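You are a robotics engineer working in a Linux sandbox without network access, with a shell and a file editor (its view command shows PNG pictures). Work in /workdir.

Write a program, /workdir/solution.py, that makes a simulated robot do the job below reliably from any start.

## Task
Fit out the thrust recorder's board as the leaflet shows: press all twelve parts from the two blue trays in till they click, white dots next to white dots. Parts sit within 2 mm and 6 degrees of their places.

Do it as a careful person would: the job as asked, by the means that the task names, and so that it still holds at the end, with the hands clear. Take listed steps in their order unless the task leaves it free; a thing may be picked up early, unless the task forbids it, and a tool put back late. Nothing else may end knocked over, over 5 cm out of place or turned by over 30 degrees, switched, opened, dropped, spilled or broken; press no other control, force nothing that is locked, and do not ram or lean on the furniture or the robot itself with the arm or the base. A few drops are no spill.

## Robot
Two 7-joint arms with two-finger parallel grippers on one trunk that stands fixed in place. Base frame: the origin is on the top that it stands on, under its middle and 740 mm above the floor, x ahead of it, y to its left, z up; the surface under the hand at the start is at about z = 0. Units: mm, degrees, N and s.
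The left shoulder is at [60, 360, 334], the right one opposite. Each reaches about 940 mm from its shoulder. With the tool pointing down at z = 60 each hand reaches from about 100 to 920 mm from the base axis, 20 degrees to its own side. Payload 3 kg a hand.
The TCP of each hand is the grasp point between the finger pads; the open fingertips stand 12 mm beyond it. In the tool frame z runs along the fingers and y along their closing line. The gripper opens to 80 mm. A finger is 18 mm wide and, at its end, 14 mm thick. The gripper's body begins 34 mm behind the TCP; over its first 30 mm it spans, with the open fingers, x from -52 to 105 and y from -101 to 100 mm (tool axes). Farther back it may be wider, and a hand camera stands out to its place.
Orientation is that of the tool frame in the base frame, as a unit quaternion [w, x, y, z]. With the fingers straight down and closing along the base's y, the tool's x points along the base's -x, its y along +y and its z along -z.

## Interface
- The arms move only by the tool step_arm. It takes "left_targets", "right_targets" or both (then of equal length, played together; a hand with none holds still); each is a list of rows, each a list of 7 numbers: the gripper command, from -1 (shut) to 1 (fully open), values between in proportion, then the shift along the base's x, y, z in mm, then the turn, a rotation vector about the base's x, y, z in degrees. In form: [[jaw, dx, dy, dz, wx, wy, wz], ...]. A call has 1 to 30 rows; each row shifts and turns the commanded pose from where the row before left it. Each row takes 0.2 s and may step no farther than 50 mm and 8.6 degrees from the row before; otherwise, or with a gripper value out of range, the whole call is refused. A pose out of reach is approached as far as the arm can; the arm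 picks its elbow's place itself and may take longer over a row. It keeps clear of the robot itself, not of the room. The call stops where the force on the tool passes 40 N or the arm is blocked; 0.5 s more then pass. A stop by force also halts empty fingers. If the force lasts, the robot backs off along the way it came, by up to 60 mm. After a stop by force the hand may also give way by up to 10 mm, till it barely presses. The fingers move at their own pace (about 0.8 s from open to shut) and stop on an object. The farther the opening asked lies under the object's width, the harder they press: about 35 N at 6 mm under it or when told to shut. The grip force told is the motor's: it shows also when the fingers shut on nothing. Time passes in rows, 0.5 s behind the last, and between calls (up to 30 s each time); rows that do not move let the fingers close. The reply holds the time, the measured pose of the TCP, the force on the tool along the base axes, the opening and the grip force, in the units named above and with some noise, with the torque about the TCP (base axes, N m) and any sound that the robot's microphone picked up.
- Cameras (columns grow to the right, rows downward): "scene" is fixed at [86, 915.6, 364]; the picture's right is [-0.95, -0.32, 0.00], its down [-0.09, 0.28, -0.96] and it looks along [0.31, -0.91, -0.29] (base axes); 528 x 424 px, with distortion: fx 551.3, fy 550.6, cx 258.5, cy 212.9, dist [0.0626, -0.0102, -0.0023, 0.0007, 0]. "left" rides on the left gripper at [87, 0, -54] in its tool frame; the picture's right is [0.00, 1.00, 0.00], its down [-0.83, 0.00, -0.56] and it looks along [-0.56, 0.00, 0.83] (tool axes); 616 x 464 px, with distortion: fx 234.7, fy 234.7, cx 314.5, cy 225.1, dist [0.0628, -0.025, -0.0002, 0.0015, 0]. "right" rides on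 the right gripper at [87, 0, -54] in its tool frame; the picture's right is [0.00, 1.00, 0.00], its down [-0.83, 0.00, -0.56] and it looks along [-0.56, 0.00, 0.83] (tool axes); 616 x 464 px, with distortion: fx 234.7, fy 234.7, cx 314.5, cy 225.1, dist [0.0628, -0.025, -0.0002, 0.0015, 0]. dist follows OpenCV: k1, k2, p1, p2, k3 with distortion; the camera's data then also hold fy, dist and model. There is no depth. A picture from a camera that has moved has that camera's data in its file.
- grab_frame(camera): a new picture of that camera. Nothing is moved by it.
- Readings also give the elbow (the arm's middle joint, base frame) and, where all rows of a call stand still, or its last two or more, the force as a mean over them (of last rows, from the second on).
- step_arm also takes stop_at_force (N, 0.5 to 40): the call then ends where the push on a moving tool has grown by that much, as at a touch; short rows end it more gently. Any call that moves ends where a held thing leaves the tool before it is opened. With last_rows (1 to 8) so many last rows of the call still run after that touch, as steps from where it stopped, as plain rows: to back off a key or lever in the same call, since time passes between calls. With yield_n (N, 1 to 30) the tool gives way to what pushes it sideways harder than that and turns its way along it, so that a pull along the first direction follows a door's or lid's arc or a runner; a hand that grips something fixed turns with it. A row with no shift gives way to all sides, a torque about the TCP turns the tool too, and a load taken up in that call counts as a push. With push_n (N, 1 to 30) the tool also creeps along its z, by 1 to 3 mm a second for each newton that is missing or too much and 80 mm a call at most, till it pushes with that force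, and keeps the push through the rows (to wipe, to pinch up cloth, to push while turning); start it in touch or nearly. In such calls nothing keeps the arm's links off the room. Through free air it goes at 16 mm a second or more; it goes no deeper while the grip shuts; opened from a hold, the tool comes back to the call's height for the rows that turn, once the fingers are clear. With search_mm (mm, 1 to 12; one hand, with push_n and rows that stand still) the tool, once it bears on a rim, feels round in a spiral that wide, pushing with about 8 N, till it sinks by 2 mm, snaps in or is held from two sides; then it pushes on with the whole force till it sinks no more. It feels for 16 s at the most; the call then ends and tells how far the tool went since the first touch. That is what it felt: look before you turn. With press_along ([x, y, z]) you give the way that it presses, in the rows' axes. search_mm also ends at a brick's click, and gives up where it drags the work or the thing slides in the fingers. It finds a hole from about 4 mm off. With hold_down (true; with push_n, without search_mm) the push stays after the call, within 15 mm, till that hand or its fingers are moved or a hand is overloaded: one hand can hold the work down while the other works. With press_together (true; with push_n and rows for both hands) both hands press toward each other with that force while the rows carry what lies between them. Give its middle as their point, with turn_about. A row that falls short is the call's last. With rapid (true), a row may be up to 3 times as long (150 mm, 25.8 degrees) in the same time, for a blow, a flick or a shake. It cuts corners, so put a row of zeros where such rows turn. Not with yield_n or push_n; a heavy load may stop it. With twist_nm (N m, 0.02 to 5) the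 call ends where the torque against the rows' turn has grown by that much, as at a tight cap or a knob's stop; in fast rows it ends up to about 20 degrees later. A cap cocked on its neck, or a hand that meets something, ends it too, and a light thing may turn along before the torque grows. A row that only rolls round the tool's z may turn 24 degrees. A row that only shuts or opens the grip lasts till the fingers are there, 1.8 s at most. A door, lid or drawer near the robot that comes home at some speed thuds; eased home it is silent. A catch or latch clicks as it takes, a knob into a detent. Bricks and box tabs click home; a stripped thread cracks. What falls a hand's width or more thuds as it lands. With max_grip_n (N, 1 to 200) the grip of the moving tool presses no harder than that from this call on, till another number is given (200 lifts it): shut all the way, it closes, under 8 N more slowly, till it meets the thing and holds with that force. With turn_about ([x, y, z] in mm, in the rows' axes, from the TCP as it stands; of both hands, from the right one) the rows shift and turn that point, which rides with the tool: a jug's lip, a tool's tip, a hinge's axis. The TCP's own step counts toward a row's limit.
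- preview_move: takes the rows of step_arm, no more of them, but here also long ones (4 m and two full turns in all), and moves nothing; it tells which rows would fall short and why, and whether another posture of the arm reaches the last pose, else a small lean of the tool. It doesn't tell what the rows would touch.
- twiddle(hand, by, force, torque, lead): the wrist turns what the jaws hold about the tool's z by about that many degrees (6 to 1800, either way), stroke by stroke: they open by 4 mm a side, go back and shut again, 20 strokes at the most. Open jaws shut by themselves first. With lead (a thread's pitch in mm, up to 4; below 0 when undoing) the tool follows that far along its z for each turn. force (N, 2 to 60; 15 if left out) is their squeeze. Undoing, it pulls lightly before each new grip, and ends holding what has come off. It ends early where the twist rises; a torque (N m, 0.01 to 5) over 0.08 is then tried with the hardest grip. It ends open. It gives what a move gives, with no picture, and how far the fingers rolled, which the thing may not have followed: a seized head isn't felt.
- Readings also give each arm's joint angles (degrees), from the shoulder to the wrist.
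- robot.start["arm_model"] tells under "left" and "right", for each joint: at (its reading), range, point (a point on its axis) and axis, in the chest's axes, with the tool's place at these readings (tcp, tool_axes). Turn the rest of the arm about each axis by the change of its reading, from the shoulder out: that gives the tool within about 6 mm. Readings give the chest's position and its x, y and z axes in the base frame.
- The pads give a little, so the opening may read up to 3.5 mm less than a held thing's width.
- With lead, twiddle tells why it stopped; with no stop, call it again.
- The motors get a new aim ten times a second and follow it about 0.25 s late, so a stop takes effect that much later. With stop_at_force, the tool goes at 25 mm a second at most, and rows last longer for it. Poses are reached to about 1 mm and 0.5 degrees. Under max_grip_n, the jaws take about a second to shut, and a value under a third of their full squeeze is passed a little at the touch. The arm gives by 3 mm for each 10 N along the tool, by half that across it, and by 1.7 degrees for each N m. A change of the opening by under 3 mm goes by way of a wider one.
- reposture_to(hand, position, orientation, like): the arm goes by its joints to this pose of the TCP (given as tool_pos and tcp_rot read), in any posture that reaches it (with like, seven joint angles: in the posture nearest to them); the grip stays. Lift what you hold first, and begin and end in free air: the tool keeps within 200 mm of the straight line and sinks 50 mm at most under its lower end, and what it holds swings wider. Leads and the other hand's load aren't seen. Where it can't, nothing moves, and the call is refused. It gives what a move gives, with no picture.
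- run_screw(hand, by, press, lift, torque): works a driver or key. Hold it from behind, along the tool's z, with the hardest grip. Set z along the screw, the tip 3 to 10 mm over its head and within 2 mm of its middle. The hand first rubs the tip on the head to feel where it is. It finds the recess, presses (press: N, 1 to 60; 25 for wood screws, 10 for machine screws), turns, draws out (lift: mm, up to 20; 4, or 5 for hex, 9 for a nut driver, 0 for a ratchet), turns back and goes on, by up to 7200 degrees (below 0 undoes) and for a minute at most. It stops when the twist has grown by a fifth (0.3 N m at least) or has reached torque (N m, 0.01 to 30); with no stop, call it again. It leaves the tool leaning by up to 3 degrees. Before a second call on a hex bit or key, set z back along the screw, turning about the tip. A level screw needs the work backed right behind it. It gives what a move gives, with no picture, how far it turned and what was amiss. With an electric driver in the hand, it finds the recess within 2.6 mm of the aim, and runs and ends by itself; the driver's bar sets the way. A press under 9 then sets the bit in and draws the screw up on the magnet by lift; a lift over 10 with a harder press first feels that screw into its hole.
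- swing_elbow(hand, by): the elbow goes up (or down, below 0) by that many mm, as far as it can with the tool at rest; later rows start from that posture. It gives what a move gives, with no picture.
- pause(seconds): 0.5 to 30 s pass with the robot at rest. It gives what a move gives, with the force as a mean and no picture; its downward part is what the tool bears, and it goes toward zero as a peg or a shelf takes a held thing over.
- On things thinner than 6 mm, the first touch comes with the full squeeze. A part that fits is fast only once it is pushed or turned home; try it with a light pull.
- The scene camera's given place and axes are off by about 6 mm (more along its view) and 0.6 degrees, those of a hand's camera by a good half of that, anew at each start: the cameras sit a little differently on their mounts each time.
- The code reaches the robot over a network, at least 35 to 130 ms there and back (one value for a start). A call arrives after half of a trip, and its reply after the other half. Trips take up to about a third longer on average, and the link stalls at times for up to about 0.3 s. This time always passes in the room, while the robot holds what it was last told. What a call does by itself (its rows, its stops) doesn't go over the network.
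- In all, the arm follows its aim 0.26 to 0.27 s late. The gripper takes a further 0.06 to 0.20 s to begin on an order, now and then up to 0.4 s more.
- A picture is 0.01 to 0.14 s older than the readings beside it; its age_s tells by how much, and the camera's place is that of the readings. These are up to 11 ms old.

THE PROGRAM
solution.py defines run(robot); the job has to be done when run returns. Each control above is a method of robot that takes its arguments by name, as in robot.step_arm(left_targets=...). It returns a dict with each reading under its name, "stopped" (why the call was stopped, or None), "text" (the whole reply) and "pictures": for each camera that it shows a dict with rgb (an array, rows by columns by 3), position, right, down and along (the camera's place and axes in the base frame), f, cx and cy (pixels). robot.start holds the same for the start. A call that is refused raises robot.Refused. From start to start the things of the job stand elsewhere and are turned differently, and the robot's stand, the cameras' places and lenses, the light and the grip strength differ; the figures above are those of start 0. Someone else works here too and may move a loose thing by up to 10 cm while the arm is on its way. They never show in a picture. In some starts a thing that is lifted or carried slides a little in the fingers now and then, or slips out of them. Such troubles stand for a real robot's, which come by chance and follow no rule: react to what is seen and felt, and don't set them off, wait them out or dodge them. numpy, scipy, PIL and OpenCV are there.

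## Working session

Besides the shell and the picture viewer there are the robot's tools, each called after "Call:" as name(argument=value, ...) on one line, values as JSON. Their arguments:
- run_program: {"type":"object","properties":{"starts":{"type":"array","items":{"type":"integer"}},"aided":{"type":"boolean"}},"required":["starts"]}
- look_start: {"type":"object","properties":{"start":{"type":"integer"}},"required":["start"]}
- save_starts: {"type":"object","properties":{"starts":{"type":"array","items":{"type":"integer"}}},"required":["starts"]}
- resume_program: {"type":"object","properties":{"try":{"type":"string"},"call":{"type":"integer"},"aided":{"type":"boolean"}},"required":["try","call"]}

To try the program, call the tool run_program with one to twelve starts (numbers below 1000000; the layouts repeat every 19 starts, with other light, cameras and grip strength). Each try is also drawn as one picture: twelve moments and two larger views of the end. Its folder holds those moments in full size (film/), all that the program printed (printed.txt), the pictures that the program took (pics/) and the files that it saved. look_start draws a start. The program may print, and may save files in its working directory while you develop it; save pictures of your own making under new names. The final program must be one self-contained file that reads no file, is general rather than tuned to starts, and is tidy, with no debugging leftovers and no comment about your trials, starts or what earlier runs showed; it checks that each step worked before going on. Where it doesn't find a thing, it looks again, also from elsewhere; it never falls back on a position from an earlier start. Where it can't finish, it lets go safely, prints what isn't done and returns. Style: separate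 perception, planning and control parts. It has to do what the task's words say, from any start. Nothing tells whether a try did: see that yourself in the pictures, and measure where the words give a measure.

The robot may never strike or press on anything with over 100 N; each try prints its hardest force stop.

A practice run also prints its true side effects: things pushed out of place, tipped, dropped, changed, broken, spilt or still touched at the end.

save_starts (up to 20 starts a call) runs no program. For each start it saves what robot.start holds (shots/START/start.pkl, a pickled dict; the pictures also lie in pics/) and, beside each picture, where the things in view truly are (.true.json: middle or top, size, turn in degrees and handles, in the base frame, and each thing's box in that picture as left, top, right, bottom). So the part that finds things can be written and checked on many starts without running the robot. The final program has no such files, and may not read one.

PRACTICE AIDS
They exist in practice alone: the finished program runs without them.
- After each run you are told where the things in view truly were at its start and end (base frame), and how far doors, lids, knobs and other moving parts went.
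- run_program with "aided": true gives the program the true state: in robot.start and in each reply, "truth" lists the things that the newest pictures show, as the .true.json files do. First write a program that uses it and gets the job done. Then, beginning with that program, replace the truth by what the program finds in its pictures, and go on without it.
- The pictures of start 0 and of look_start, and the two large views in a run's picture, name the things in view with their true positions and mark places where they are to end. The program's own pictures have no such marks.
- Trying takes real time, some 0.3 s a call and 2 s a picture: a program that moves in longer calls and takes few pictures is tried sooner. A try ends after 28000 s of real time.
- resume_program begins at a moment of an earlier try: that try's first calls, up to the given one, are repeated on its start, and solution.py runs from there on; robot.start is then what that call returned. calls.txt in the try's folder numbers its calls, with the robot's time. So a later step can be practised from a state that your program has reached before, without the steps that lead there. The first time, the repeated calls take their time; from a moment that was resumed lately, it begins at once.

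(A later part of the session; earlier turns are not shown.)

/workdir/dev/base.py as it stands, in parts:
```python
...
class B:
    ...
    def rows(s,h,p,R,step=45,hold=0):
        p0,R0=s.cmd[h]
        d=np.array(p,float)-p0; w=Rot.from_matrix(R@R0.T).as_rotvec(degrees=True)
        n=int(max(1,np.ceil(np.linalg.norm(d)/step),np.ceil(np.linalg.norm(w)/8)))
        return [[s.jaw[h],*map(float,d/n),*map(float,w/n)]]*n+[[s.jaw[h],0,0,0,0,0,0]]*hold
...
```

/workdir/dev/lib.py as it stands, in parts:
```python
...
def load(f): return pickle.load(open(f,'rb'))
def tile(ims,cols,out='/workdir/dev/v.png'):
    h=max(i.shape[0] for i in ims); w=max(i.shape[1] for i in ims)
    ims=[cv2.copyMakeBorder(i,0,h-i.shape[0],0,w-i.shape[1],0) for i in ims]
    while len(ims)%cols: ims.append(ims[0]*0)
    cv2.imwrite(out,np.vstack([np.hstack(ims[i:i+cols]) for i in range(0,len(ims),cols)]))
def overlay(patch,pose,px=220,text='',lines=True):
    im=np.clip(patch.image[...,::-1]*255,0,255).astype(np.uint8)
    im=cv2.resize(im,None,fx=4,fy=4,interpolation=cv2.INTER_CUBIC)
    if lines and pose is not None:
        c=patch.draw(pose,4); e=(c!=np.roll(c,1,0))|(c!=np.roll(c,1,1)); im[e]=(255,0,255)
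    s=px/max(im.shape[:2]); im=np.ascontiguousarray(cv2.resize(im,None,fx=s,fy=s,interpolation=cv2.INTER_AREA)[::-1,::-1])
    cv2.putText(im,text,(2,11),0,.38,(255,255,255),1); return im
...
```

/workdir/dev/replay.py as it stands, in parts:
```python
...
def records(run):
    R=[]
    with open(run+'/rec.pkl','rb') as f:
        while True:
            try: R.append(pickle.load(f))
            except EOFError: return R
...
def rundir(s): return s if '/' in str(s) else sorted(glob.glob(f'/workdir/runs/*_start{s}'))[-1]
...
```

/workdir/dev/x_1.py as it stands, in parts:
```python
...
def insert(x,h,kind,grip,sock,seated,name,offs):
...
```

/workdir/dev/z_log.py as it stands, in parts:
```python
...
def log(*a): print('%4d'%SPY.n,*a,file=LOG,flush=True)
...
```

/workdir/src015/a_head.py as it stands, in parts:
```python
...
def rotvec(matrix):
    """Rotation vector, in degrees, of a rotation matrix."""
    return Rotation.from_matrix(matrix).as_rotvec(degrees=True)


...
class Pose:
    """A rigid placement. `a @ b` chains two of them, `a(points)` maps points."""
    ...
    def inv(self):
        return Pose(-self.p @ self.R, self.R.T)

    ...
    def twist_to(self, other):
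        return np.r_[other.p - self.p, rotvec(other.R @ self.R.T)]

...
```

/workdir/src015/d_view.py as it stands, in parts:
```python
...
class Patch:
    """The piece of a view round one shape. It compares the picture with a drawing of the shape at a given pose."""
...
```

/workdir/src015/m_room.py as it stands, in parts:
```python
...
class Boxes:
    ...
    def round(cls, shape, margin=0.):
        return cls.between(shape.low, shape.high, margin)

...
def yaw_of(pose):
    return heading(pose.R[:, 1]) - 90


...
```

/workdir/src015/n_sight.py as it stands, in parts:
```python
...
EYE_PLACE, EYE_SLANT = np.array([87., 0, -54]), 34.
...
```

```bash
cd /workdir; ls -la dev/dump; for s in 0 1 2 3 4 5 6 7 8 9; do tail -1 runs/015_start$s/log.txt; done; cat src/g_survey.py; grep -v "tilt" dev/tab.txt | awk '/^==/{printf "\n%s:", $3} /buzzer|fuse|plug|relay|knob|module/{ if ($0 !~ /tray/) { t=$(NF-2); if (t>10) printf " %s(%s)", $2, t } }'
```

```text
total 447120
drwxr-xr-x 2 agent agent      4096 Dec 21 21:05 .
drwxr-xr-x 3 agent agent      4096 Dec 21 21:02 ..
-rw-r--r-- 1 agent agent 455534246 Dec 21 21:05 8.pkl
-rw-r--r-- 1 agent agent   2302627 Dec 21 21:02 err.pkl
 748 END t=1405 cpu=584
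1322 END t=1859 cpu=406
 677 END t=770 cpu=161
 382 END t=454 cpu=105
 371 END t=670 cpu=270
 824 END t=1610 cpu=717
 216 END t=288 cpu=75
1668 END t=2350 cpu=389
 574 END t=890 cpu=174
 762 END t=1151 cpu=312


# ======================================================================================================================
# Perception: the whole table
# ======================================================================================================================

LOOKALIKES = (  # the kinds that look alike from afar, their colours, and how many parts of them there are
    ((DISPLAY,), ('teal',), 1), ((PROCESSOR,), ('blue',), 1), ((CLOCK,), ('purple',), 1), ((CURRENT,), ('red',), 1),
    ((AMPLIFIER, PLUG), ('green',), 4), ((RELAY,), ('orange',), 1), ((FUSE,), ('yellow',), 1),
    ((KNOB, BUZZER), ('cap', 'black'), 2))


def disc(radius):
    kernel = cv2.getStructuringElement(cv2.MORPH_ELLIPSE, (2 * int(radius) + 1,) * 2).astype(np.float32)
    return kernel / kernel.sum()


def shrink(mask, radius):
    return ~grow(~mask, radius)


def blobs(mask, least):
    """The connected pieces of a mask that have at least so many pixels, the largest first."""
    _, labels, stats, _ = cv2.connectedComponentsWithStats(mask.astype(np.uint8))
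    areas = stats[1:, cv2.CC_STAT_AREA]
    return [labels == k + 1 for k in np.argsort(-areas) if areas[k] >= least]


class Overview:
    """Views of the whole table from above, laid out on one chart."""

    def __init__(self, views, board):
        self.board, self.levels = board, {}
        self.views = [in_plain_light(view, view.outline(BOARD_BASE, board)) for view in views]
        self.chart = Chart([70, board.p[1] - 850], [680, board.p[1] + 850], 1.5)
        self.wood, self.tray = ([PAINTS[name].likelihood(view.rgb) for view in self.views] for name in ('wood', 'tray'))

    def layers(self, images, z):
        """An image for each view, projected on a level; and for each how much it counts, more when seen from above."""
        if z not in self.levels:
            grid = self.chart.grid(z)
            self.levels[z] = ([view.project(grid).astype(np.float32) for view in self.views], np.float32(
                [view.sees(grid) * (view.camera.p[2] / np.linalg.norm(grid - view.camera.p, axis=2)) ** 10
                 for view in self.views]))
        maps, weights = self.levels[z]
        return np.array([cv2.remap(np.float32(image), pixels, None, cv2.INTER_LINEAR)
                         for image, pixels in zip(images, maps)]), weights

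    def merged(self, images, z):
        layers, weights = self.layers(images, z)
        return (layers * weights).sum(0) / (weights.sum(0) + 1e-9)

    def covered_by(self, shape, pose, z):
        return self.merged([view.outline(shape, pose) for view in self.views], z) > .15

    def footprint(self, shape, pose):
        mask = np.zeros(self.chart.size, np.uint8)
        for low, high in zip(shape.low, shape.high):
            corners = pose(rectangle((low + high) / 2, X * (high - low) / 2, Y * (high - low) / 2))
            cv2.fillConvexPoly(mask, np.round(self.chart.pixels(corners)).astype(np.int32), 1)
        return mask > 0

    def find_trays(self):
        mask = self.merged([tray > wood + .5 for tray, wood in zip(self.tray, self.wood)], 10) > .5
        trays = []
        for blob in blobs(grow(shrink(shrink(grow(mask, 3), 3), 12), 12), 10000)[:2]:
            middle, _, yaw = cv2.minAreaRect(np.argwhere(blob)[:, ::-1].astype(np.float32))
            pose = Pose(self.chart.places(middle), rot(Z * yaw))
            near = sorted(self.views, key=lambda view: norm(view.camera.p - pose.p))[:2]
            trays.append(align([Patch(view, TRAY, pose) for view in near], pose, np.array([5, 5, .1, .01, .01, 2]),
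                               (2., 2., 1., 1., 0., 0.)))
        return trays

    def find_leaflet(self):
        """The middle of the leaflet's lower edge: where a white strip of its width borders on something else."""
        white = self.merged([(np.ptp(view.rgb, axis=2) < .22 * view.rgb.max(2)) & (view.rgb.max(2) > .45)
                             for view in self.views], 0)
        half = int(LEAFLET_WIDTH / 2 / self.chart.pitch)
        pattern = np.zeros((2 * half + 41, 161), np.float32)
        pattern[8:-8, 74:90] = -1
        pattern[20:-20, 80:90] = 1
        found = []
        for yaw in np.arange(-25, 25.1, .5):
            turned = cv2.warpAffine(pattern, cv2.getRotationMatrix2D((80, half + 20), -yaw, 1), pattern.shape[::-1])
            _, score, _, corner = cv2.minMaxLoc(cv2.matchTemplate(np.pad(white, ((0, 0), (0, 70))), turned, cv2.TM_CCORR))
            found.append((score, Pose(self.chart.places(np.add(corner, (79.5, half + 20))), rot(Z * yaw))))
        return max(found, key=first)[1]

    def find_table(self):
        """Between which y the table is seen."""
        rows = np.flatnonzero((self.merged([wood > .3 for wood in self.wood], 0) > .5).sum(1) > 60)
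        return self.chart.low[1] + self.chart.pitch * rows[[0, -1]]

    def find_clutter(self, known):
        """Where bulky things stand that are none of the known ones; and the same with their thin ends."""
        strange = (self.merged([wood < .3 for wood in self.wood], 0) > .4) & ~known
        strange = shrink(grow(strange, 2), 2)
        bulk = grow(shrink(strange, 12), 12)
        whole = bulk
        for _ in range(12):
            whole = grow(whole, 2) & strange
        return bulk, whole

    def find_parts(self, weight, known, seated):
        """For each group of lookalikes, the places where one may lie: (evidence, kinds, place, is among the likeliest).

        `weight` tells for each place how likely a loose part is there.
        """
        clues = [Evidence(Patch(view, DECK, Pose(view.camera.p * FLAT[:3]), 1000), known) for view in self.views]
        in_the_open = cv2.filter2D(self.merged([clue.ground > .3 for clue in clues], 10), -1, disc(22))
        weight = weight * np.clip(4 * in_the_open - 1.8, 0, 1) * np.clip(10 * self.levels[10][1].sum(0), 0, 1)
        found, free = [], weight > 0
        for kinds, colours, count in LOOKALIKES:
            count -= sum(socket.kind in kinds for socket in seated)
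            if count <= 0:
                continue
            evidence = self.merged([np.clip(np.max([clue.of(name) for name in colours], axis=0), 0, 4) for clue in clues], 10)
            radius = max(kind.radius for kind in kinds) / self.chart.pitch
            inner, wide = (cv2.filter2D(evidence * free, -1, disc(share * radius)) for share in (.85, 1.8))
            score = np.float32(blur(inner - wide, 2.) * weight * free)
            for rank in range(count + 3):
                _, strength, _, pixel = cv2.minMaxLoc(score)
                distance = np.hypot(*(np.indices(score.shape) - np.reshape(pixel[::-1], (2, 1, 1))))
                score[distance < radius] = 0
                free &= (distance > .9 * radius) | (rank >= count)
                found.append((strength, kinds, self.chart.places(pixel, 10), rank < count))
        return found

    def find_stands(self, tray):
        """Which slotted stands a tray has, and how they are turned: the choice that lies on the darkest places."""
        dark = self.merged([np.clip(1 - view.rgb[..., 2] / PAINTS['tray'].colour[2], 0, .3) for view in self.views], 10)
        choices = [(stands, tray @ Pose(R=rot(Z * turn))) for stands in TRAY_STANDS for turn in (0, 90)]

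        def darkness(choice):
            under = self.footprint(*choice)
            return dark[under].mean() - dark[grow(under, 7) & ~grow(under, 4)].mean()

        return max(choices, key=darkness)

0: fuse(87) terminal(90) terminal(90)
1: buzzer(90) terminal(90) terminal(90)
2: fuse(87) terminal(90) terminal(90)
3: terminal(90) terminal(90)
4: fuse(87) terminal(90) terminal(90)
5: fuse(87) terminal(90) terminal(90)
6: terminal(90) terminal(90)
7: terminal(90) terminal(90)
8: fuse(87) terminal(90) terminal(90)
9: terminal(90) terminal(90)
10: fuse(88) terminal(90) terminal(90)
11: fuse(87) terminal(90) terminal(90)
12: terminal(90) terminal(90)
13: terminal(90) terminal(90)
14: terminal(90) terminal(90)
15: fuse(87) terminal(90) terminal(90)
16: terminal(90) terminal(90)
17: terminal(90) terminal(90)
18: clock(180) terminal(90)
```

```bash
cd /workdir; df -h . | tail -1; free -g | head -2; ps aux | grep -v grep | grep -E "t_dump|bash" | cut -c1-250; grep -n "fit_grip\|press\|=====" runs/015_start8/log.txt | cut -c1-220 | sed 's/  */ /g' | head -70
```

```text
/dev/vda        252G  3.9G   78G   5% /
               total        used        free      shared  buff/cache   available
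Mem:               3           1           2           0           0           2
agent      447  0.0  0.1   6320  5320 ?        Ss   15:49   0:00 bash /dev/fd/3
agent     4825  0.0  0.0   6060  2940 ?        S    21:00   0:00 bash /dev/fd/3
agent     4827  0.0  0.0   6060  2940 ?        S    21:00   0:00 bash /dev/fd/3
agent     5033  0.0  0.0   6320  3584 ?        S    21:06   0:00 bash /dev/fd/3
agent     5034  0.0  0.0   6060  3096 ?        S    21:06   0:00 bash /dev/fd/3
12: 94 ===== THRUST t=155 cpu=57
20: 116 fit_grip [-2.4 0.7 -0. -0. 0.2 -0.2] marks [410, -84] TRUE d[ 2.2 0.9 -0.5] dyaw 1 tilt 0 
23: 133 press True c3.8 h-0.4 [409.9 -8. 38.1] y-4 t0 7.7/-0 6.2/-0 5.6/2 5.3/2 4.4/2 3.8/6 3.3/5 2.5/7 1.9/8 -0.2/7 -0.4/9 -0.4/2 side [-0.4 -0.4] F [-4. 2.] 
25: 136 ===== TORQUE t=236 cpu=71
32: 158 fit_grip [-3.8 0.6 -0. -0. 0. 0.1] marks [528, -9] TRUE d[ 2. 0. -0.4] dyaw 0 tilt 1 
35: 163 ===== TORQUE t=278 cpu=81
42: 187 fit_grip [-0.4 0.5 -0. 0. 0.3 0.1] marks [453, -84] TRUE d[1.9 0.3 0.5] dyaw -0 tilt 1 
45: 201 press True c4.6 h0.1 [407.9 -53.9 36.8] y-4 t0 7.5/-1 6.5/1 5.9/1 5.0/2 4.6/3 3.5/6 3.4/7 3.1/10 3.0/12 1.8/10 0.2/9 0.1/14 0.1/1 side [-0.6 -0.9] F [-2. 4.] 
47: 204 ===== FUSE t=336 cpu=89
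56: 228 ===== FUSE t=377 cpu=99
64: 252 fit_grip [-4.6 0.9 0. -0.2 -0. 0. ] marks [0, 0] TRUE d[ 1.6 -2.4 -1.5] dyaw -0 tilt 100 
67: 256 ===== FUSE t=419 cpu=104
76: 286 fit_grip [-0.5 0.2 0. -0. -0.4 0.2] marks [0, 0] TRUE d[-0. 0.4 1.2] dyaw 1 tilt 42 
80: 310 fit_grip [-2. 0.7 0. -0. 0.1 -0.1] marks [0, 0] TRUE d[1.1 0.9 0.2] dyaw -0 tilt 1 
83: 324 press True c4.7 h-0.1 [ 402. -145.9 43.5] y-4 t0 6.7/0 5.6/2 4.7/4 4.4/5 4.4/6 3.5/6 2.7/8 2.5/8 0.4/8 -0.1/11 -0.1/6 side [-1.2 -0.6] F [4. 2.] 
85: 327 ===== CURRENT t=519 cpu=112
93: 353 fit_grip [-0.3 0.3 0. 0. 0.1 0.1] marks [433, 83] TRUE d[-0.1 -0.2 0.1] dyaw -0 tilt 0 
96: 369 press True c4.0 h-0.3 [ 403.9 -100. 37.4] y-4 t0 7.2/1 6.4/1 4.7/1 4.0/4 3.7/5 2.9/7 2.6/8 2.5/8 0.1/7 -0.3/10 -0.3/4 side [-0.9 0.4] F [1. 0.] 
98: 372 ===== CLOCK t=595 cpu=123
105: 394 fit_grip [-1.6 0.6 0. 0. -0.1 -0.2] marks [488, -65] TRUE d[ 1.5 -0.5 -0.2] dyaw 0 tilt 1 
108: 411 press True c4.6 h0.3 [364.6 -57. 37. ] y-94 t0 6.0/0 5.0/0 5.0/-1 4.6/3 4.2/6 4.2/9 4.0/13 4.1/14 3.7/14 0.3/10 0.3/12 0.3/1 side [-2.9 -1.2] F [-4. -1.] 
110: 415 ===== CPU t=657 cpu=131
118: 436 fit_grip [-4.2 0.8 -0. 0. 0.1 0.2] marks [545, -79] TRUE d[ 1.9 -0.1 0.2] dyaw -0 tilt 0 
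120: 439 fit_grip [-0.1 -0. -0. 0.1 0. 0.1] marks [524, -21] TRUE d[ 2.1 -0.3 0. ] dyaw -0 tilt 0 
124: 454 press True c-inf h0.9 [367.8 -2.2 36.1] y-94 t0 7.5/-0 6.4/0 5.4/0 4.2/2 3.9/4 3.7/7 3.2/9 2.8/9 1.9/10 0.9/1 0.9/3 1.0/-7 side [-2.3 -0.7] F [ 4. -2.] 
126: 457 ===== RELAY t=718 cpu=144
133: 483 fit_grip [-0.4 0.4 0. -0. 0.2 -0.1] marks [38, -100] TRUE d[-0.5 -0.1 0.2] dyaw 0 tilt 1 
136: 496 press True c4.7 h-0.0 [ 361. -102.1 40.7] y-184 t0 7.6/-1 6.4/0 5.7/2 4.7/4 4.2/4 3.3/7 3.1/10 2.8/12 0.4/8 -0.0/10 -0.0/1 side [0.4 0.2] F [-3. 2.] 
138: 499 ===== BUZZER t=782 cpu=152
150: 534 fit_grip [-0.5 0.4 0. -0.1 0.2 0.1] marks [400, -44] TRUE d[ 1.1 0.4 -0.8] dyaw -2 tilt 0 
153: 548 press True c-inf h-0.7 [316.3 -63.2 37.9] y-19 t0 6.5/0 5.0/-0 3.7/-0 2.6/0 2.1/1 0.7/0 -0.6/1 -0.7/4 -0.7/0 side [-1.7 0. ] F [1. 0.] 
155: 551 ===== DISPLAY t=863 cpu=165
```

```bash
cd /workdir/dev; kill 4825 4827 4828 4997; sleep 1; pkill -f t_dump; cat > t_e.py <<'E'
from replay import *
import lib
sys.modules['__main__'].__dict__.update(lib.__dict__)
D=load('dump/8.pkl'); D=[d for d in D if d[0] in('fit_grip','fit_offered','fit_board')]
pickle.dump(D,open('dump/8g.pkl','wb'))
ims=[]
for name,n,b,truth in D:
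    if name!='fit_grip': continue
    (v,k,g),_,r=pickle.loads(b)
    p=Patch(v,k.shape,v.tool@g,20)
    print(n,k.name,g.p,g.twist_to(r))
    if n in(116,158,187,252,394,436): ims+=[overlay(p,None,300,f'{n}'),overlay(p,v.tool@g,300,'before'),overlay(p,v.tool@r,300,'after')]
tile(ims,6)
E
OMP_NUM_THREADS=1 python3 t_e.py
```

```text
116 amplifier [-0.19  0.   18.26] [-2.37  0.66 -0.   -0.03  0.2  -0.15]
158 amplifier [ 3.78  0.   17.93] [-3.83  0.63 -0.   -0.01  0.03  0.15]
187 amplifier [-0.58  0.   16.91] [-0.44  0.49 -0.    0.04  0.29  0.06]
252 fuse [ 0.91  8.6  10.31] [-4.57  0.9   0.   -0.23 -0.    0.01]
286 fuse [ 1.77  0.   10.44] [-0.46  0.16  0.   -0.03 -0.45  0.21]
310 fuse [ 1.44  0.   23.6 ] [-1.96  0.7   0.   -0.01  0.15 -0.1 ]
353 current module [ 0.31  0.   17.39] [-0.31  0.29  0.    0.01  0.11  0.14]
394 clock module [ 0.5   0.   17.02] [-1.64  0.6   0.    0.01 -0.07 -0.24]
436 processor [-0.18  0.   16.16] [-4.15  0.84 -0.    0.04  0.12  0.19]
439 processor [-4.33  0.84 16.16] [-0.08 -0.02 -0.    0.07  0.05  0.14]
483 relay [-0.56  0.   20.68] [-0.39  0.36  0.   -0.    0.19 -0.06]
534 buzzer [-1.4   0.   17.92] [-0.53  0.42  0.   -0.07  0.2   0.12]
```

View /workdir/dev/v.png

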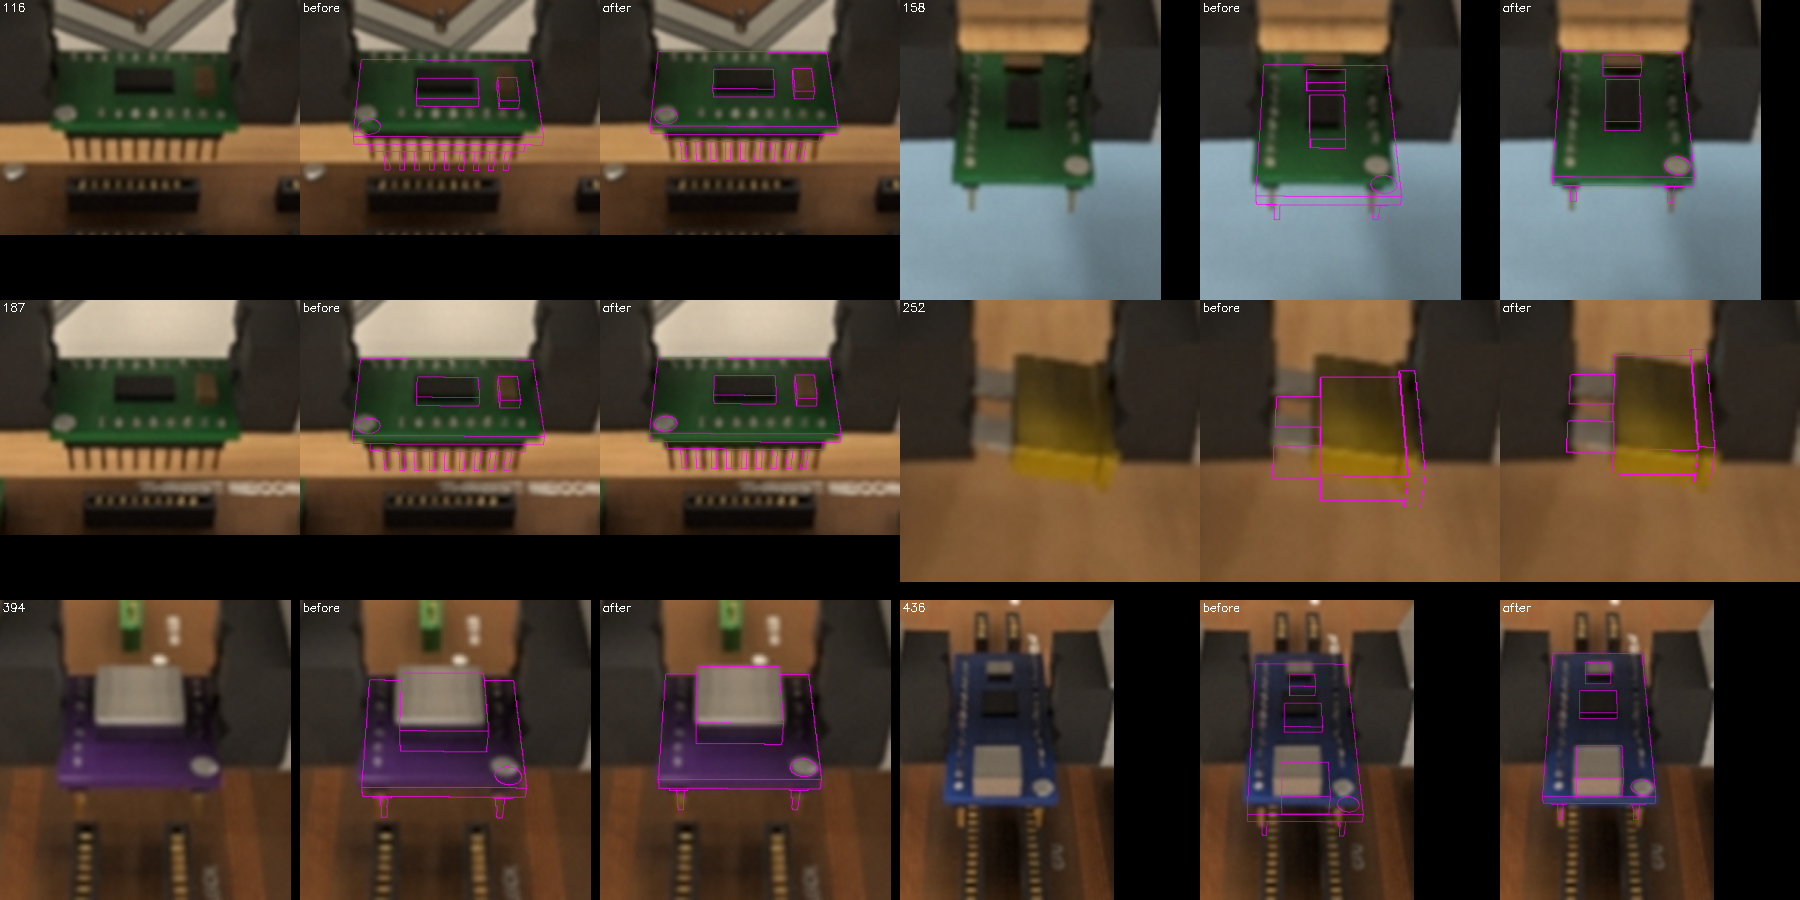

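```bash
cd /workdir/dev; cat > t_f.py <<'E'
import re,sys,glob,numpy as np
np.set_printoptions(precision=1,suppress=True)
for s in sys.argv[1:]:
    f=sorted(glob.glob(f'/workdir/runs/*_start{s}'))[-1]+'/log.txt'; print('==',s)
    A=lambda l:[np.array(x.split(),float) for x in re.findall(r'\[([-\d. e]*)\]',l)]
    hand='';new=False
    for l in open(f):
        w=l.split()
        if len(w)<2: continue
        if w[1]=='calibrate': print('  cal',A(l)[0],A(l)[1],l.split()[-1] if 'misfit' in l.split()[-2] else l.split()[-2])
        if w[1]=='feel_table_height': print('  table',w[2],end='')
        if w[1]=='=====': lab=w[2]
        if w[1]=='pick': hand=w[2]; yaw=re.search(r' y(-?\d+)',l).group(1); tilt=re.search(r' t(-?\d+)',l).group(1); new=True
        if w[1]=='refit': rf=A(l)
        if w[1]=='ease_in': ei=A(l)
        if w[1]=='grip': gw=w[3]
        if w[1]=='fit_grip' and new:
            new=False; a=A(l); print('   %-8s%-6s'%(lab,hand),'y%4s t%2s'%(yaw,tilt),'shift',a[0][:2],'conf.err',rf[1] if len(rf)>1 else '','hover.err',a[1] if len(a)>1 else '',gw)
E
python3 t_f.py 8 7 1 3 9 5 2
```

```text
== 8
  table 0.50  cal [ 3.3 -0.9 -5.3] [-0.  -0.3  0. ] 1.14
  table 0.70  cal [ 2.7  1.1 -1.6] [ 0.1 -0.3 -0.2] 1.35
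   THRUST  left   y -88 t 0 shift [-2.4  0.7] conf.err [1.7 0.3 0.5] hover.err [ 2.2  0.9 -0.5] 29.3/30.0
   TORQUE  left   y-108 t 0 shift [-3.8  0.6] conf.err [1.7 0.7 0.5] hover.err [ 2.   0.  -0.4] 19.1/20.0
   TORQUE  left   y  -5 t 0 shift [-0.4  0.5] conf.err [1.9 0.3 0.7] hover.err [1.9 0.3 0.5] 28.9/30.0
   FUSE    left   y -80 t 0 shift [-4.6  0.9] conf.err [1.6 0.5 0.7] hover.err [ 1.6 -2.4 -1.5] 16.0/17.2
   FUSE    right  y-184 t 0 shift [-0.5  0.2] conf.err [0.4 0.2 0.7] hover.err [-0.   0.4  1.2] 17.2/19.0
   CURRENT right  y-215 t 0 shift [-0.3  0.3] conf.err [0.  0.1 0.7] hover.err [-0.1 -0.2  0.1] 24.9/26.0
   CLOCK   left   y -52 t 0 shift [-1.6  0.6] conf.err [1.5 0.6 0.3] hover.err [ 1.5 -0.5 -0.2] 20.9/22.0
   CPU     left   y-170 t 0 shift [-4.2  0.8] conf.err [1.4 0.2 0.7] hover.err [ 1.9 -0.1  0.2] 18.2/19.0
   RELAY   right  y  26 t 0 shift [-0.4  0.4] conf.err [0.  0.3 0.5] hover.err [-0.5 -0.1  0.2] 18.5/19.0
   BUZZER  right  y-245 t 0 shift [-0.5  0.4] conf.err [-0.3  0.5 -0.7] hover.err [ 1.1  0.4 -0.8] 12.6/14.0
== 7
  table 0.40  cal [ 2.8  3.  -3.2] [ 0.  -0.1 -0.6] 1.08
  table 0.40  cal [ 1.   0.1 -5.9] [-0.1  0.1  0. ] 1.12
   THRUST  right  y-270 t 0 shift [-0.8  0.3] conf.err [ 0.2 -0.2  0.9] hover.err [0.3 1.2 0.3] 18.7/20.0
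   TORQUE  right  y -14 t 0 shift [-0.4  0.3] conf.err [-0.2  0.6  1.1] hover.err [0.9 0.6 0.6] 28.9/30.0
   FUSE    right  y -55 t 0 shift [-0.7  0.2] conf.err [ 0.5  0.2 -0.3] hover.err [0.6 1.3 0.2] 3.9/5.0
   CURRENT right  y  60 t 0 shift [-0.5  0.1] conf.err [0.3 0.6 0.6] hover.err [-0.6  0.9 -0.1] 16.7/18.0
   CURRENT left   y-221 t 0 shift [-2.4 -1.1] conf.err [ 0.9 -0.7  0.6] hover.err [ 0.8 -1.2  0.3] 16.8/18.0
   CURRENT right  y   4 t 0 shift [-0.9  0.4] conf.err [-0.1  0.6  0.2] hover.err [1.3 0.2 0.4] 24.4/26.0
   CLOCK   right  y-111 t 0 shift [-2.   0.5] conf.err [-0.2 -0.2  0.6] hover.err [ 0.   1.  -0.4] 20.6/22.0
   CPU     right  y   5 t 0 shift [-2.9  0.6] conf.err [0.2 0.1 1.4] hover.err [-2.4 -0.7  0.1] 43.0/44.0
   CPU     left   y-135 t 0 shift [-1.1 -1. ] conf.err [ 0.9 -1.4  0.5] hover.err [ 1.3 -1.3 -0.2] 17.9/19.0
   RELAY   right  y  21 t30 shift [0.2 0.5] conf.err [0.7 0.6 1. ] hover.err [0.3 0.2 0.3] 14.5/15.5
   RELAY   right  y-221 t 0 shift [-1.   0.3] conf.err [0.4 0.6 0.6] hover.err [0.8 0.4 0.5] 17.8/19.0
   BUZZER  right  y  35 t 0 shift [-0.3  0.2] conf.err [0.2 0.3 0. ] hover.err [0.3 0.3 0.1] 12.8/14.0
   DISPLAY right  y-211 t 0 shift [-0.6  0.3] conf.err [0.2 0.2 0.3] hover.err [0.5 0.4 0.5] 40.8/42.0
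   MOTOR   left   y-159 t 0 shift [-2.2 -0.7] conf.err [ 1.4 -0.9 -0.1] hover.err [ 1.6 -1.  -0.2] 20.3/21.0
   MOTOR   right  y-265 t 0 shift [-1.1 -0.9] conf.err [-0.2  0.5  0. ] hover.err [1.6 1.9 1.2] 20.1/21.0
   POWER   left   y  14 t15 shift [-0.8 -1. ] conf.err [ 1.4 -1.2  0.2] hover.err [ 1.  -1.2  0.7] 18.8/19.8
   POWER   right  y-176 t 0 shift [-2.  0.] conf.err [0.1 0.3 0.1] hover.err [0.6 1.8 0.5] 19.7/21.0
   POWER   left   y-131 t 0 shift [-1.3 -1. ] conf.err [ 0.4 -0.7  0.2] hover.err [ 0.4 -1.1 -0.4] 20.1/21.0
   POWER   right  y  50 t 0 shift [-1.2  0.1] conf.err [0.3 0.3 0. ] hover.err [0.7 2.1 1. ] 19.9/21.0
   MENU    right  y  -3 t30 shift [0.4 0.7] conf.err [ 0.5  0.1 -0.4] hover.err [-0.2  0.1  0.4] 17.2/17.0
   MENU    right  y-247 t 0 shift [-1.7  0.5] conf.err [-0.   0.4 -0.5] hover.err [-0.1  2.1 -0.7] 16.8/17.0
== 1
  table 0.50  cal [ 3.  -0.4 -5.2] [-0.1 -0.2  0.1] 0.90
  table 0.60  cal [ 1.1 -0.8 -0.9] [ 0.  -0.1  0.3] 0.88
   THRUST  right  y  37 t 0 shift [-1.4  0.3] conf.err [0.3 0.4 0.6] hover.err [-1.3  0.7 -0.5] 28.8/30.0
   THRUST  right  y  42 t 0 shift [-0.9  0.3] conf.err [-0.   0.2  1. ] hover.err [-0.7  0.1  0.1] 18.8/20.0
   TORQUE  right  y  62 t 0 shift [-0.8  0.3] conf.err [-0.1  0.1  1. ] hover.err [-0.2 -0.6  0.2] 18.8/20.0
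   FUSE    right  y -30 t12 shift [-1.5  0.3] conf.err [-0.1  0.4 -0.2] hover.err [ 0.1  0.8 -0.2] 18.1/19.0
   CURRENT right  y-252 t 0 shift [-0.9  0.3] conf.err [0.4 0.6 0.9] hover.err [0.8 0.3 0.6] 16.9/18.0
   CLOCK   right  y-132 t30 shift [-1.1  0.1] conf.err [-0.7 -0.3  0.6] hover.err [-0.2 -0.7 -0.5] 22.8/24.0
   CLOCK   right  y-183 t 0 shift [-1.5 -0.7] conf.err [-0.2 -0.4  0.7] hover.err [-0.6  0.1  0.1] 20.4/22.0
   CPU     left   y-102 t 0 shift [ 1.7 -0.7] conf.err [-0.6 -0.3  0.8] hover.err [-0.7 -1.8 -0.7] 17.8/19.0
   CPU     left   y -93 t 0 shift [ 0.6 -0.8] conf.err [-1.3 -0.6  0.5] hover.err [ 0.7 -0.6 -0.1] 17.7/19.0
   RELAY   left   y-178 t12 shift [ 1.5 -0.8] conf.err [-1.1 -0.2  0.4] hover.err [-1.5 -0.5 -0.7] 15.0/15.5
   BUZZER  left   y -74 t 0 shift [ 1. -1.] conf.err [-2.3  4.3  0.1] hover.err [-0.9  4.3 -0.1] 13.0/14.0
   BUZZER  left   y -93 t 0 shift [-2.  -0.8] conf.err [-0.5  4.5 -0.2] hover.err [-1.2  0.1 -2.4] 12.6/14.0
   BUZZER  left   y -92 t 0 shift [-2.  -0.9] conf.err [-0.5  4.8  0.3] hover.err [-0.9 -0.2 -2.4] 13.0/14.0
   BUZZER  right  y  86 t 2 shift [-1.4  0.2] conf.err [0.3 0.  0.5] hover.err [-0.1  1.6  0.2] 12.8/14.0
   BUZZER  left   y -77 t 0 shift [-3.1 -0.8] conf.err [-2.3  4.5  0.3] hover.err [-1.4 -0.4 -2.2] 12.9/14.0
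== 3
  table 0.50  cal [ 1.1 -1.2 -2. ] [0.3 0.  0.2] 0.85
  table 0.40  cal [ 2.6 -1.   0.9] [ 0.2 -0.2  0.1] 1.40
   THRUST  right  y-202 t 0 shift [-1.4  0.5] conf.err [0.1 0.4 0.8] hover.err [ 0.   1.3 -0.2] 18.7/20.0
   TORQUE  left   y -36 t 0 shift [ 0.  -0.7] conf.err [ 1.3 -1.4  0.1] hover.err [-0.1 -1.7 -1.1] 28.8/30.0
== 9
  table 0.50  cal [ 4.6  3.6 -8.4] [-0.2  0.2 -0.1] 1.11
  table 0.60  cal [ 1.2  0.2 -3.1] [-0.5 -0.3 -0. ] 1.47
   THRUST  left   y-129 t 0 shift [-2.5  0.9] conf.err [1.5 1.  0.7] hover.err [1.5 0.7 0.5] 19.2/20.0
   TORQUE  right  y-133 t 0 shift [-0.2  0.1] conf.err [-0.3  0.3  0.8] hover.err [-0.6  0.9 -0.5] 18.7/20.0
   FUSE    left   y-104 t12 shift [-3.6  0.4] conf.err [ 1.4  0.4 -0.8] hover.err [2.  0.6 0.1] 18.1/19.0
   CURRENT right  y-178 t 0 shift [-0.5  0. ] conf.err [-0.4  0.1  0.6] hover.err [-0.5  0.9 -0.2] 16.9/18.0
== 5
  table 0.50  cal [ 4.4 -3.6 -2.3] [ 0.1  0.5 -0.3] 0.99
  table 0.70  cal [-3.6  3.6 -0.7] [-0.4 -0.1  0.1] 1.10
   THRUST  right  y  74 t30 shift [0.5 0.4] conf.err [-0.3  0.1  0.9] hover.err [-0.2  0.5  0.2] 29.2/30.0
   THRUST  right  y-159 t 0 shift [-0.7  0.4] conf.err [0.4 0.6 0.9] hover.err [0.1 0.9 0.7] 18.6/20.0
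== 2
  table 0.50  cal [ 1.8 -0.4 -2.1] [ 0.1 -0.2  0. ] 1.09
  table 0.40  cal [ 2.4 -0.6 -3.7] [-0.3  0.2 -0.2] 1.50
   THRUST  left   y-222 t12 shift [2.3 0.2] conf.err [-1.4 -0.5  0.8] hover.err [-1.2 -0.5  0. ] 19.2/20.0
   TORQUE  left   y  74 t 0 shift [0.5 0.1] conf.err [-1.6 -0.1  0.3] hover.err [-1.3 -1.   0.1] 19.1/20.0
   FUSE    left   y  50 t 0 shift [0.6 0.4] conf.err [-1.9 -0.7  0.8] hover.err [-1.3  1.3 -0.4] 17.5/19.0
   FUSE    right  y  89 t 0 shift [-1.7 -0.3] conf.err [ 0.2 -0.   0.4] hover.err [0.1 0.4 0.9] 17.2/19.0
   CURRENT left   y-176 t 0 shift [2.1 0.1] conf.err [-1.2 -0.   0.1] hover.err [-0.5 -0.1 -0.1] 24.9/26.0
```

```bash
cd /workdir/dev; cat > t_g.py <<'E'
from replay import *
for s in sys.argv[1:]:
    R=records(rundir(s)); rd=dict(R[0][2]); print('==',s); rows={'left':[],'right':[]}
    def tool(h): return Pose(rd[f'{h}_tool_pos'], Rotation.from_quat(np.roll(rd[f'{h}_tcp_rot'], -1)).as_matrix())
    for i,(n,k,r) in enumerate(R):
        if not isinstance(r,dict): continue
        if n in('step_arm','start'): rd.update(r)
        if n in('start','grab_frame'):
            for h,p in r['pictures'].items():
                if h=='scene': continue
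                T=tool(h); C=Pose(p['position'],np.array([p['right'],p['down'],p['along']]).T); e=T.inv()@C
                rows[h].append(np.r_[i,T.p,yaw_of(T),e.p,C.p-T(EYE_PLACE),e.R[:,2]*100,f'{h}_tool_pos' in r])
    for h in rows:
        print(h); print(np.array(rows[h])[:45:4].round(1))
print(R[14][2].keys() if isinstance(R[14][2],dict) else '')
E
python3 t_g.py 8
```

```text
== 8
left
[[   0.   556.9  -57.2  255.6    0.1   85.     0.6  -53.2    2.     0.6   -0.8  -56.2   -0.1   82.7    1. ]
 [  55.   359.4 -103.1   92.7  -93.2   87.     1.6  -53.     1.6    0.2   -0.9  -56.1   -0.1   82.8    0. ]
 [  75.   432.3  167.   246.3   -0.1   84.8    0.   -54.4    2.     0.    -0.9  -56.2    0.    82.7    0. ]
 [ 108.   281.3 -237.9   64.7  -88.1   87.1    1.8  -52.7    1.7    0.2   -1.3  -56.3   -0.    82.6    0. ]
 [ 142.   388.6  282.    58.6    0.1   84.8    0.6  -53.1    2.2    0.6   -0.9  -56.1   -0.1   82.7    0. ]
 [ 169.   327.8  148.9   57.4  -90.4   86.9    1.8  -53.4    1.8   -0.1   -0.6  -56.2   -0.1   82.7    0. ]
 [ 208.   271.2 -255.8   56.6  -30.    85.1    1.3  -53.7    2.1    0.3   -1.   -56.1    0.    82.8    0. ]
 [ 236.   246.9 -232.7   57.4  -29.7   85.2    1.3  -52.9    2.4    0.2   -0.7  -56.2   -0.1   82.7    0. ]
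 [ 262.   257.6  -88.3   49.2  -30.1   85.4    1.4  -53.1    2.1    0.4   -0.9  -56.2   -0.1   82.7    0. ]
 [ 310.   404.4 -146.    71.5   -4.2   84.9    0.6  -52.8    2.1    0.5   -1.2  -56.3    0.    82.6    0. ]
 [ 385.   202.  -142.6   59.8  -52.5   85.7    1.9  -52.8    2.3    0.1   -1.2  -56.2   -0.1   82.7    0. ]
 [ 421.   187.    -3.    54.3  -90.    86.8    1.8  -53.3    1.8   -0.2   -0.7  -56.2   -0.2   82.7    0. ]]
right
[[   0.   425.2 -521.4  257.8    0.    86.7    0.3  -53.7    0.3    0.3   -0.3  -56.2    0.    82.7    1. ]
 [  28.   377.6  -98.7   93.   -60.3   86.9    0.1  -53.5    0.1    0.1   -0.5  -56.3   -0.2   82.7    0. ]
 [  83.   434.3   -2.1  247.1    0.3   86.6    0.4  -53.7    0.1    0.4   -0.5  -56.2   -0.1   82.7    0. ]
 [ 274.   260.4  -84.5   55.  -184.    86.4   -0.1  -53.8   -0.6    0.2   -0.2  -56.3    0.    82.7    0. ]
 [ 340.   451.  -415.    60.9 -214.6   86.7    0.   -53.4   -0.3    0.2   -0.6  -56.3   -0.1   82.6    0. ]
 [ 465.   396.7 -278.    65.4 -269.8   86.3    0.   -53.6   -0.     0.8   -0.2  -56.2    0.    82.7    0. ]
 [ 502.   438.3 -333.8   57.6 -209.8   86.6   -0.1  -53.6   -0.2    0.2   -0.5  -56.3    0.1   82.6    0. ]
 [ 522.   244.8  112.5   65.5 -244.9   86.2   -0.2  -53.9   -0.2    0.8   -0.1  -56.1   -0.    82.8    0. ]
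 [ 557.   104.   168.    58.4 -240.2   86.7   -0.1  -53.9   -0.1    0.3   -0.1  -56.2    0.    82.7    0. ]]
dict_keys(['stopped', 'text', 't', 'left_tool_pos', 'left_tcp_rot', 'left_ft_force', 'left_mean force', 'left_torque', 'left_gripper_width', 'left_gripper_force', 'left_joint angles', 'left_elbow', 'right_tool_pos', 'right_tcp_rot', 'right_ft_force', 'right_mean force', 'right_torque', 'right_gripper_width', 'right_gripper_force', 'right_joint angles', 'right_elbow', "left joints allow a turn about the tool's z of", 'chest position', 'chest axes', 'truth', 'pictures'])
```

```bash
cd /workdir/dev; cat > t_g.py <<'E'
from replay import *
for s in sys.argv[1:]:
    R=records(rundir(s)); rd=dict(R[0][2]); rows={'left':[],'right':[]}
    def tool(h,rd=rd): return Pose(rd[f'{h}_tool_pos'], Rotation.from_quat(np.roll(rd[f'{h}_tcp_rot'], -1)).as_matrix())
    for i,(n,k,r) in enumerate(R):
        if not isinstance(r,dict): continue
        if n in('step_arm','start'): rd.update(r)
        if n in('start','grab_frame'):
            for h,p in r['pictures'].items():
                if h=='scene': continue
                T=tool(h); C=Pose(p['position'],np.array([p['right'],p['down'],p['along']]).T)
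                rows[h].append((T,C))
    for h in rows:
        A=np.vstack([np.c_[np.eye(3),T.R] for T,C in rows[h]]); b=np.concatenate([C.p-T.p for T,C in rows[h]])
        x=np.linalg.lstsq(A,b,rcond=None)[0]; r=(A@x-b).reshape(-1,3)
        e0=rows[h][0][0].inv()@rows[h][0][1]
        rr=np.array([rotvec((T.inv()@C).R@e0.R.T) for T,C in rows[h]])
        print(s,h,len(r),'base',x[:3],'tool',x[3:],'res sd',r.std(0),'max',abs(r).max(0),'rot',rr.mean(0),rr.std(0))
E
python3 t_g.py 8 7 2 9 5; python3 - <<'E'
import sys; sys.path.insert(0,'/workdir/dev')
from replay import *
R=records(rundir(8)); print(R[14][2]['text']); print(R[0][2]['arm_model']['left'])
g=[r for r in R if r[0]=='grab_frame'][0]; print(g[2].keys(), g[2]['text']); print({k:v for k,v in g[2]['pictures']['left'].items() if k!='rgb'})
E
```

```text
8 left 49 base [ 1.82  0.39 -0.49] tool [ 86.61  -0.02 -53.58] res sd [0.16 0.18 0.18] max [0.35 0.51 0.45] rot [-0.02 -0.   -0.06] [0.05 0.05 0.04]
8 right 33 base [-0.14  0.28  0.11] tool [ 86.7   -0.01 -53.6 ] res sd [0.17 0.17 0.15] max [0.32 0.36 0.35] rot [-0.   -0.01  0.05] [0.05 0.04 0.04]
7 left 88 base [ 0.84 -0.86 -0.31] tool [ 86.6   -0.02 -53.54] res sd [0.16 0.15 0.18] max [0.5  0.46 0.61] rot [0.   0.03 0.03] [0.06 0.05 0.05]
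7 right 118 base [0.09 0.16 0.2 ] tool [ 86.6    0.02 -53.44] res sd [0.17 0.17 0.16] max [0.43 0.44 0.42] rot [ 0.    0.   -0.06] [0.05 0.04 0.05]
2 left 50 base [-1.48 -0.09 -0.48] tool [ 86.61  -0.03 -53.61] res sd [0.19 0.17 0.14] max [0.45 0.51 0.43] rot [ 0.01  0.02 -0.  ] [0.06 0.06 0.04]
2 right 31 base [ 0.08 -0.24  0.07] tool [ 86.61   0.01 -53.61] res sd [0.16 0.16 0.15] max [0.32 0.35 0.34] rot [ 0.04 -0.    0.01] [0.04 0.05 0.04]
9 left 66 base [ 1.37  0.76 -0.39] tool [ 86.58   0.01 -53.53] res sd [0.15 0.18 0.17] max [0.44 0.46 0.42] rot [-0.04  0.    0.02] [0.05 0.05 0.05]
9 right 81 base [-0.2   0.17  0.28] tool [ 86.56   0.03 -53.44] res sd [0.18 0.18 0.17] max [0.49 0.46 0.39] rot [-0.02 -0.01  0.02] [0.06 0.05 0.04]
5 left 98 base [ 0.75 -1.65 -0.44] tool [ 86.58  -0.01 -53.47] res sd [0.15 0.17 0.18] max [0.4  0.49 0.46] rot [-0.   -0.03  0.04] [0.05 0.05 0.05]
5 right 115 base [0.19 0.23 0.12] tool [ 86.64  -0.04 -53.59] res sd [0.17 0.17 0.16] max [0.56 0.41 0.56] rot [-0.02 -0.    0.04] [0.05 0.05 0.04]
t: 18.2
left_tool_pos: [428.9, 341.7, 474.2]
left_tcp_rot: [-0.002, 0.001, 1.0, 0.001]
left_ft_force: [0.1, 0.3, -0.7]
left_mean force: [0.04, 0.63, 0.4]
left_torque: [0.0, 0.03, 0.0]
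left_gripper_width: 80.1
left_gripper_force: 0.1
left_joint angles: [-27.1, -37.5, 21.9, 130.0, 13.0, 85.7, -10.6]
left_elbow: [-42.5, 275.7, 630.5]
right_tool_pos: [429.8, -340.0, 469.1]
right_tcp_rot: [-0.002, 0.001, 1.0, -0.001]
right_ft_force: [-0.2, 0.4, 0.6]
right_mean force: [-0.06, -0.04, -0.24]
right_torque: [0.01, 0.0, 0.03]
right_gripper_width: 79.7
right_gripper_force: 0.0
right_joint angles: [-17.2, -35.5, 15.1, 131.0, 8.6, 83.8, -5.6]
right_elbow: [-46.4, -301.7, 638.0]
left joints allow a turn about the tool's z of: [280.0, -180.0]
chest position: [-0.1, 0.1, 333.9]
chest axes: [[1.0, 0.0, 0.0], [0.0, 1.0, 0.0], [0.0, 0.0, 1.0]]
{'at': [-2.33, 30.68, 49.71, 99.81, -26.19, 61.84, 56.18], 'range': [[-164.0, 164.0], [-99.0, 99.0], [-164.0, 164.0], [6.0, 174.0], [-164.0, 164.0], [-33.0, 179.0], [-209.0, 119.0]], 'point': [[60.0, 360.0, 0.0], [60.0, 360.0, 0.0], [221.1, 366.5, 271.8], [269.5, 305.5, 244.6], [507.9, 15.6, 128.7], [507.9, 15.6, 128.7], [556.9, -57.5, 21.8]], 'axis': [[0.0, 0.0, -1.0], [-0.0406, 0.9992, 0.0], [-0.5099, -0.0207, -0.86], [0.6292, 0.6728, -0.3892], [-0.4913, 0.7323, 0.4717], [0.8304, 0.5571, 0.0], [-0.0001, 0.0002, 1.0]], 'slides': [False, False, False, False, False, False, False], 'tcp': [556.9, -57.5, -78.2], 'tool_axes': [[-1.0, -0.0007, -0.0001], [-0.0007, 1.0, -0.0002], [0.0001, -0.0002, -1.0]]}
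dict_keys(['stopped', 'text', 'taken', 'truth', 'pictures']) taken
{'position': array([389.7,  80.1, 337.7]), 'right': array([-0.,  1.,  0.]), 'down': array([ 1.  , -0.  ,  0.01]), 'along': array([ 0.01,  0.  , -1.  ]), 'f': 234.7, 'cx': 314.5, 'cy': 225.1, 'fy': 234.7, 'dist': array([ 0.06, -0.03, -0.  ,  0.  ,  0.  ]), 'model': 'radial', 'age_s': 0.024}
```

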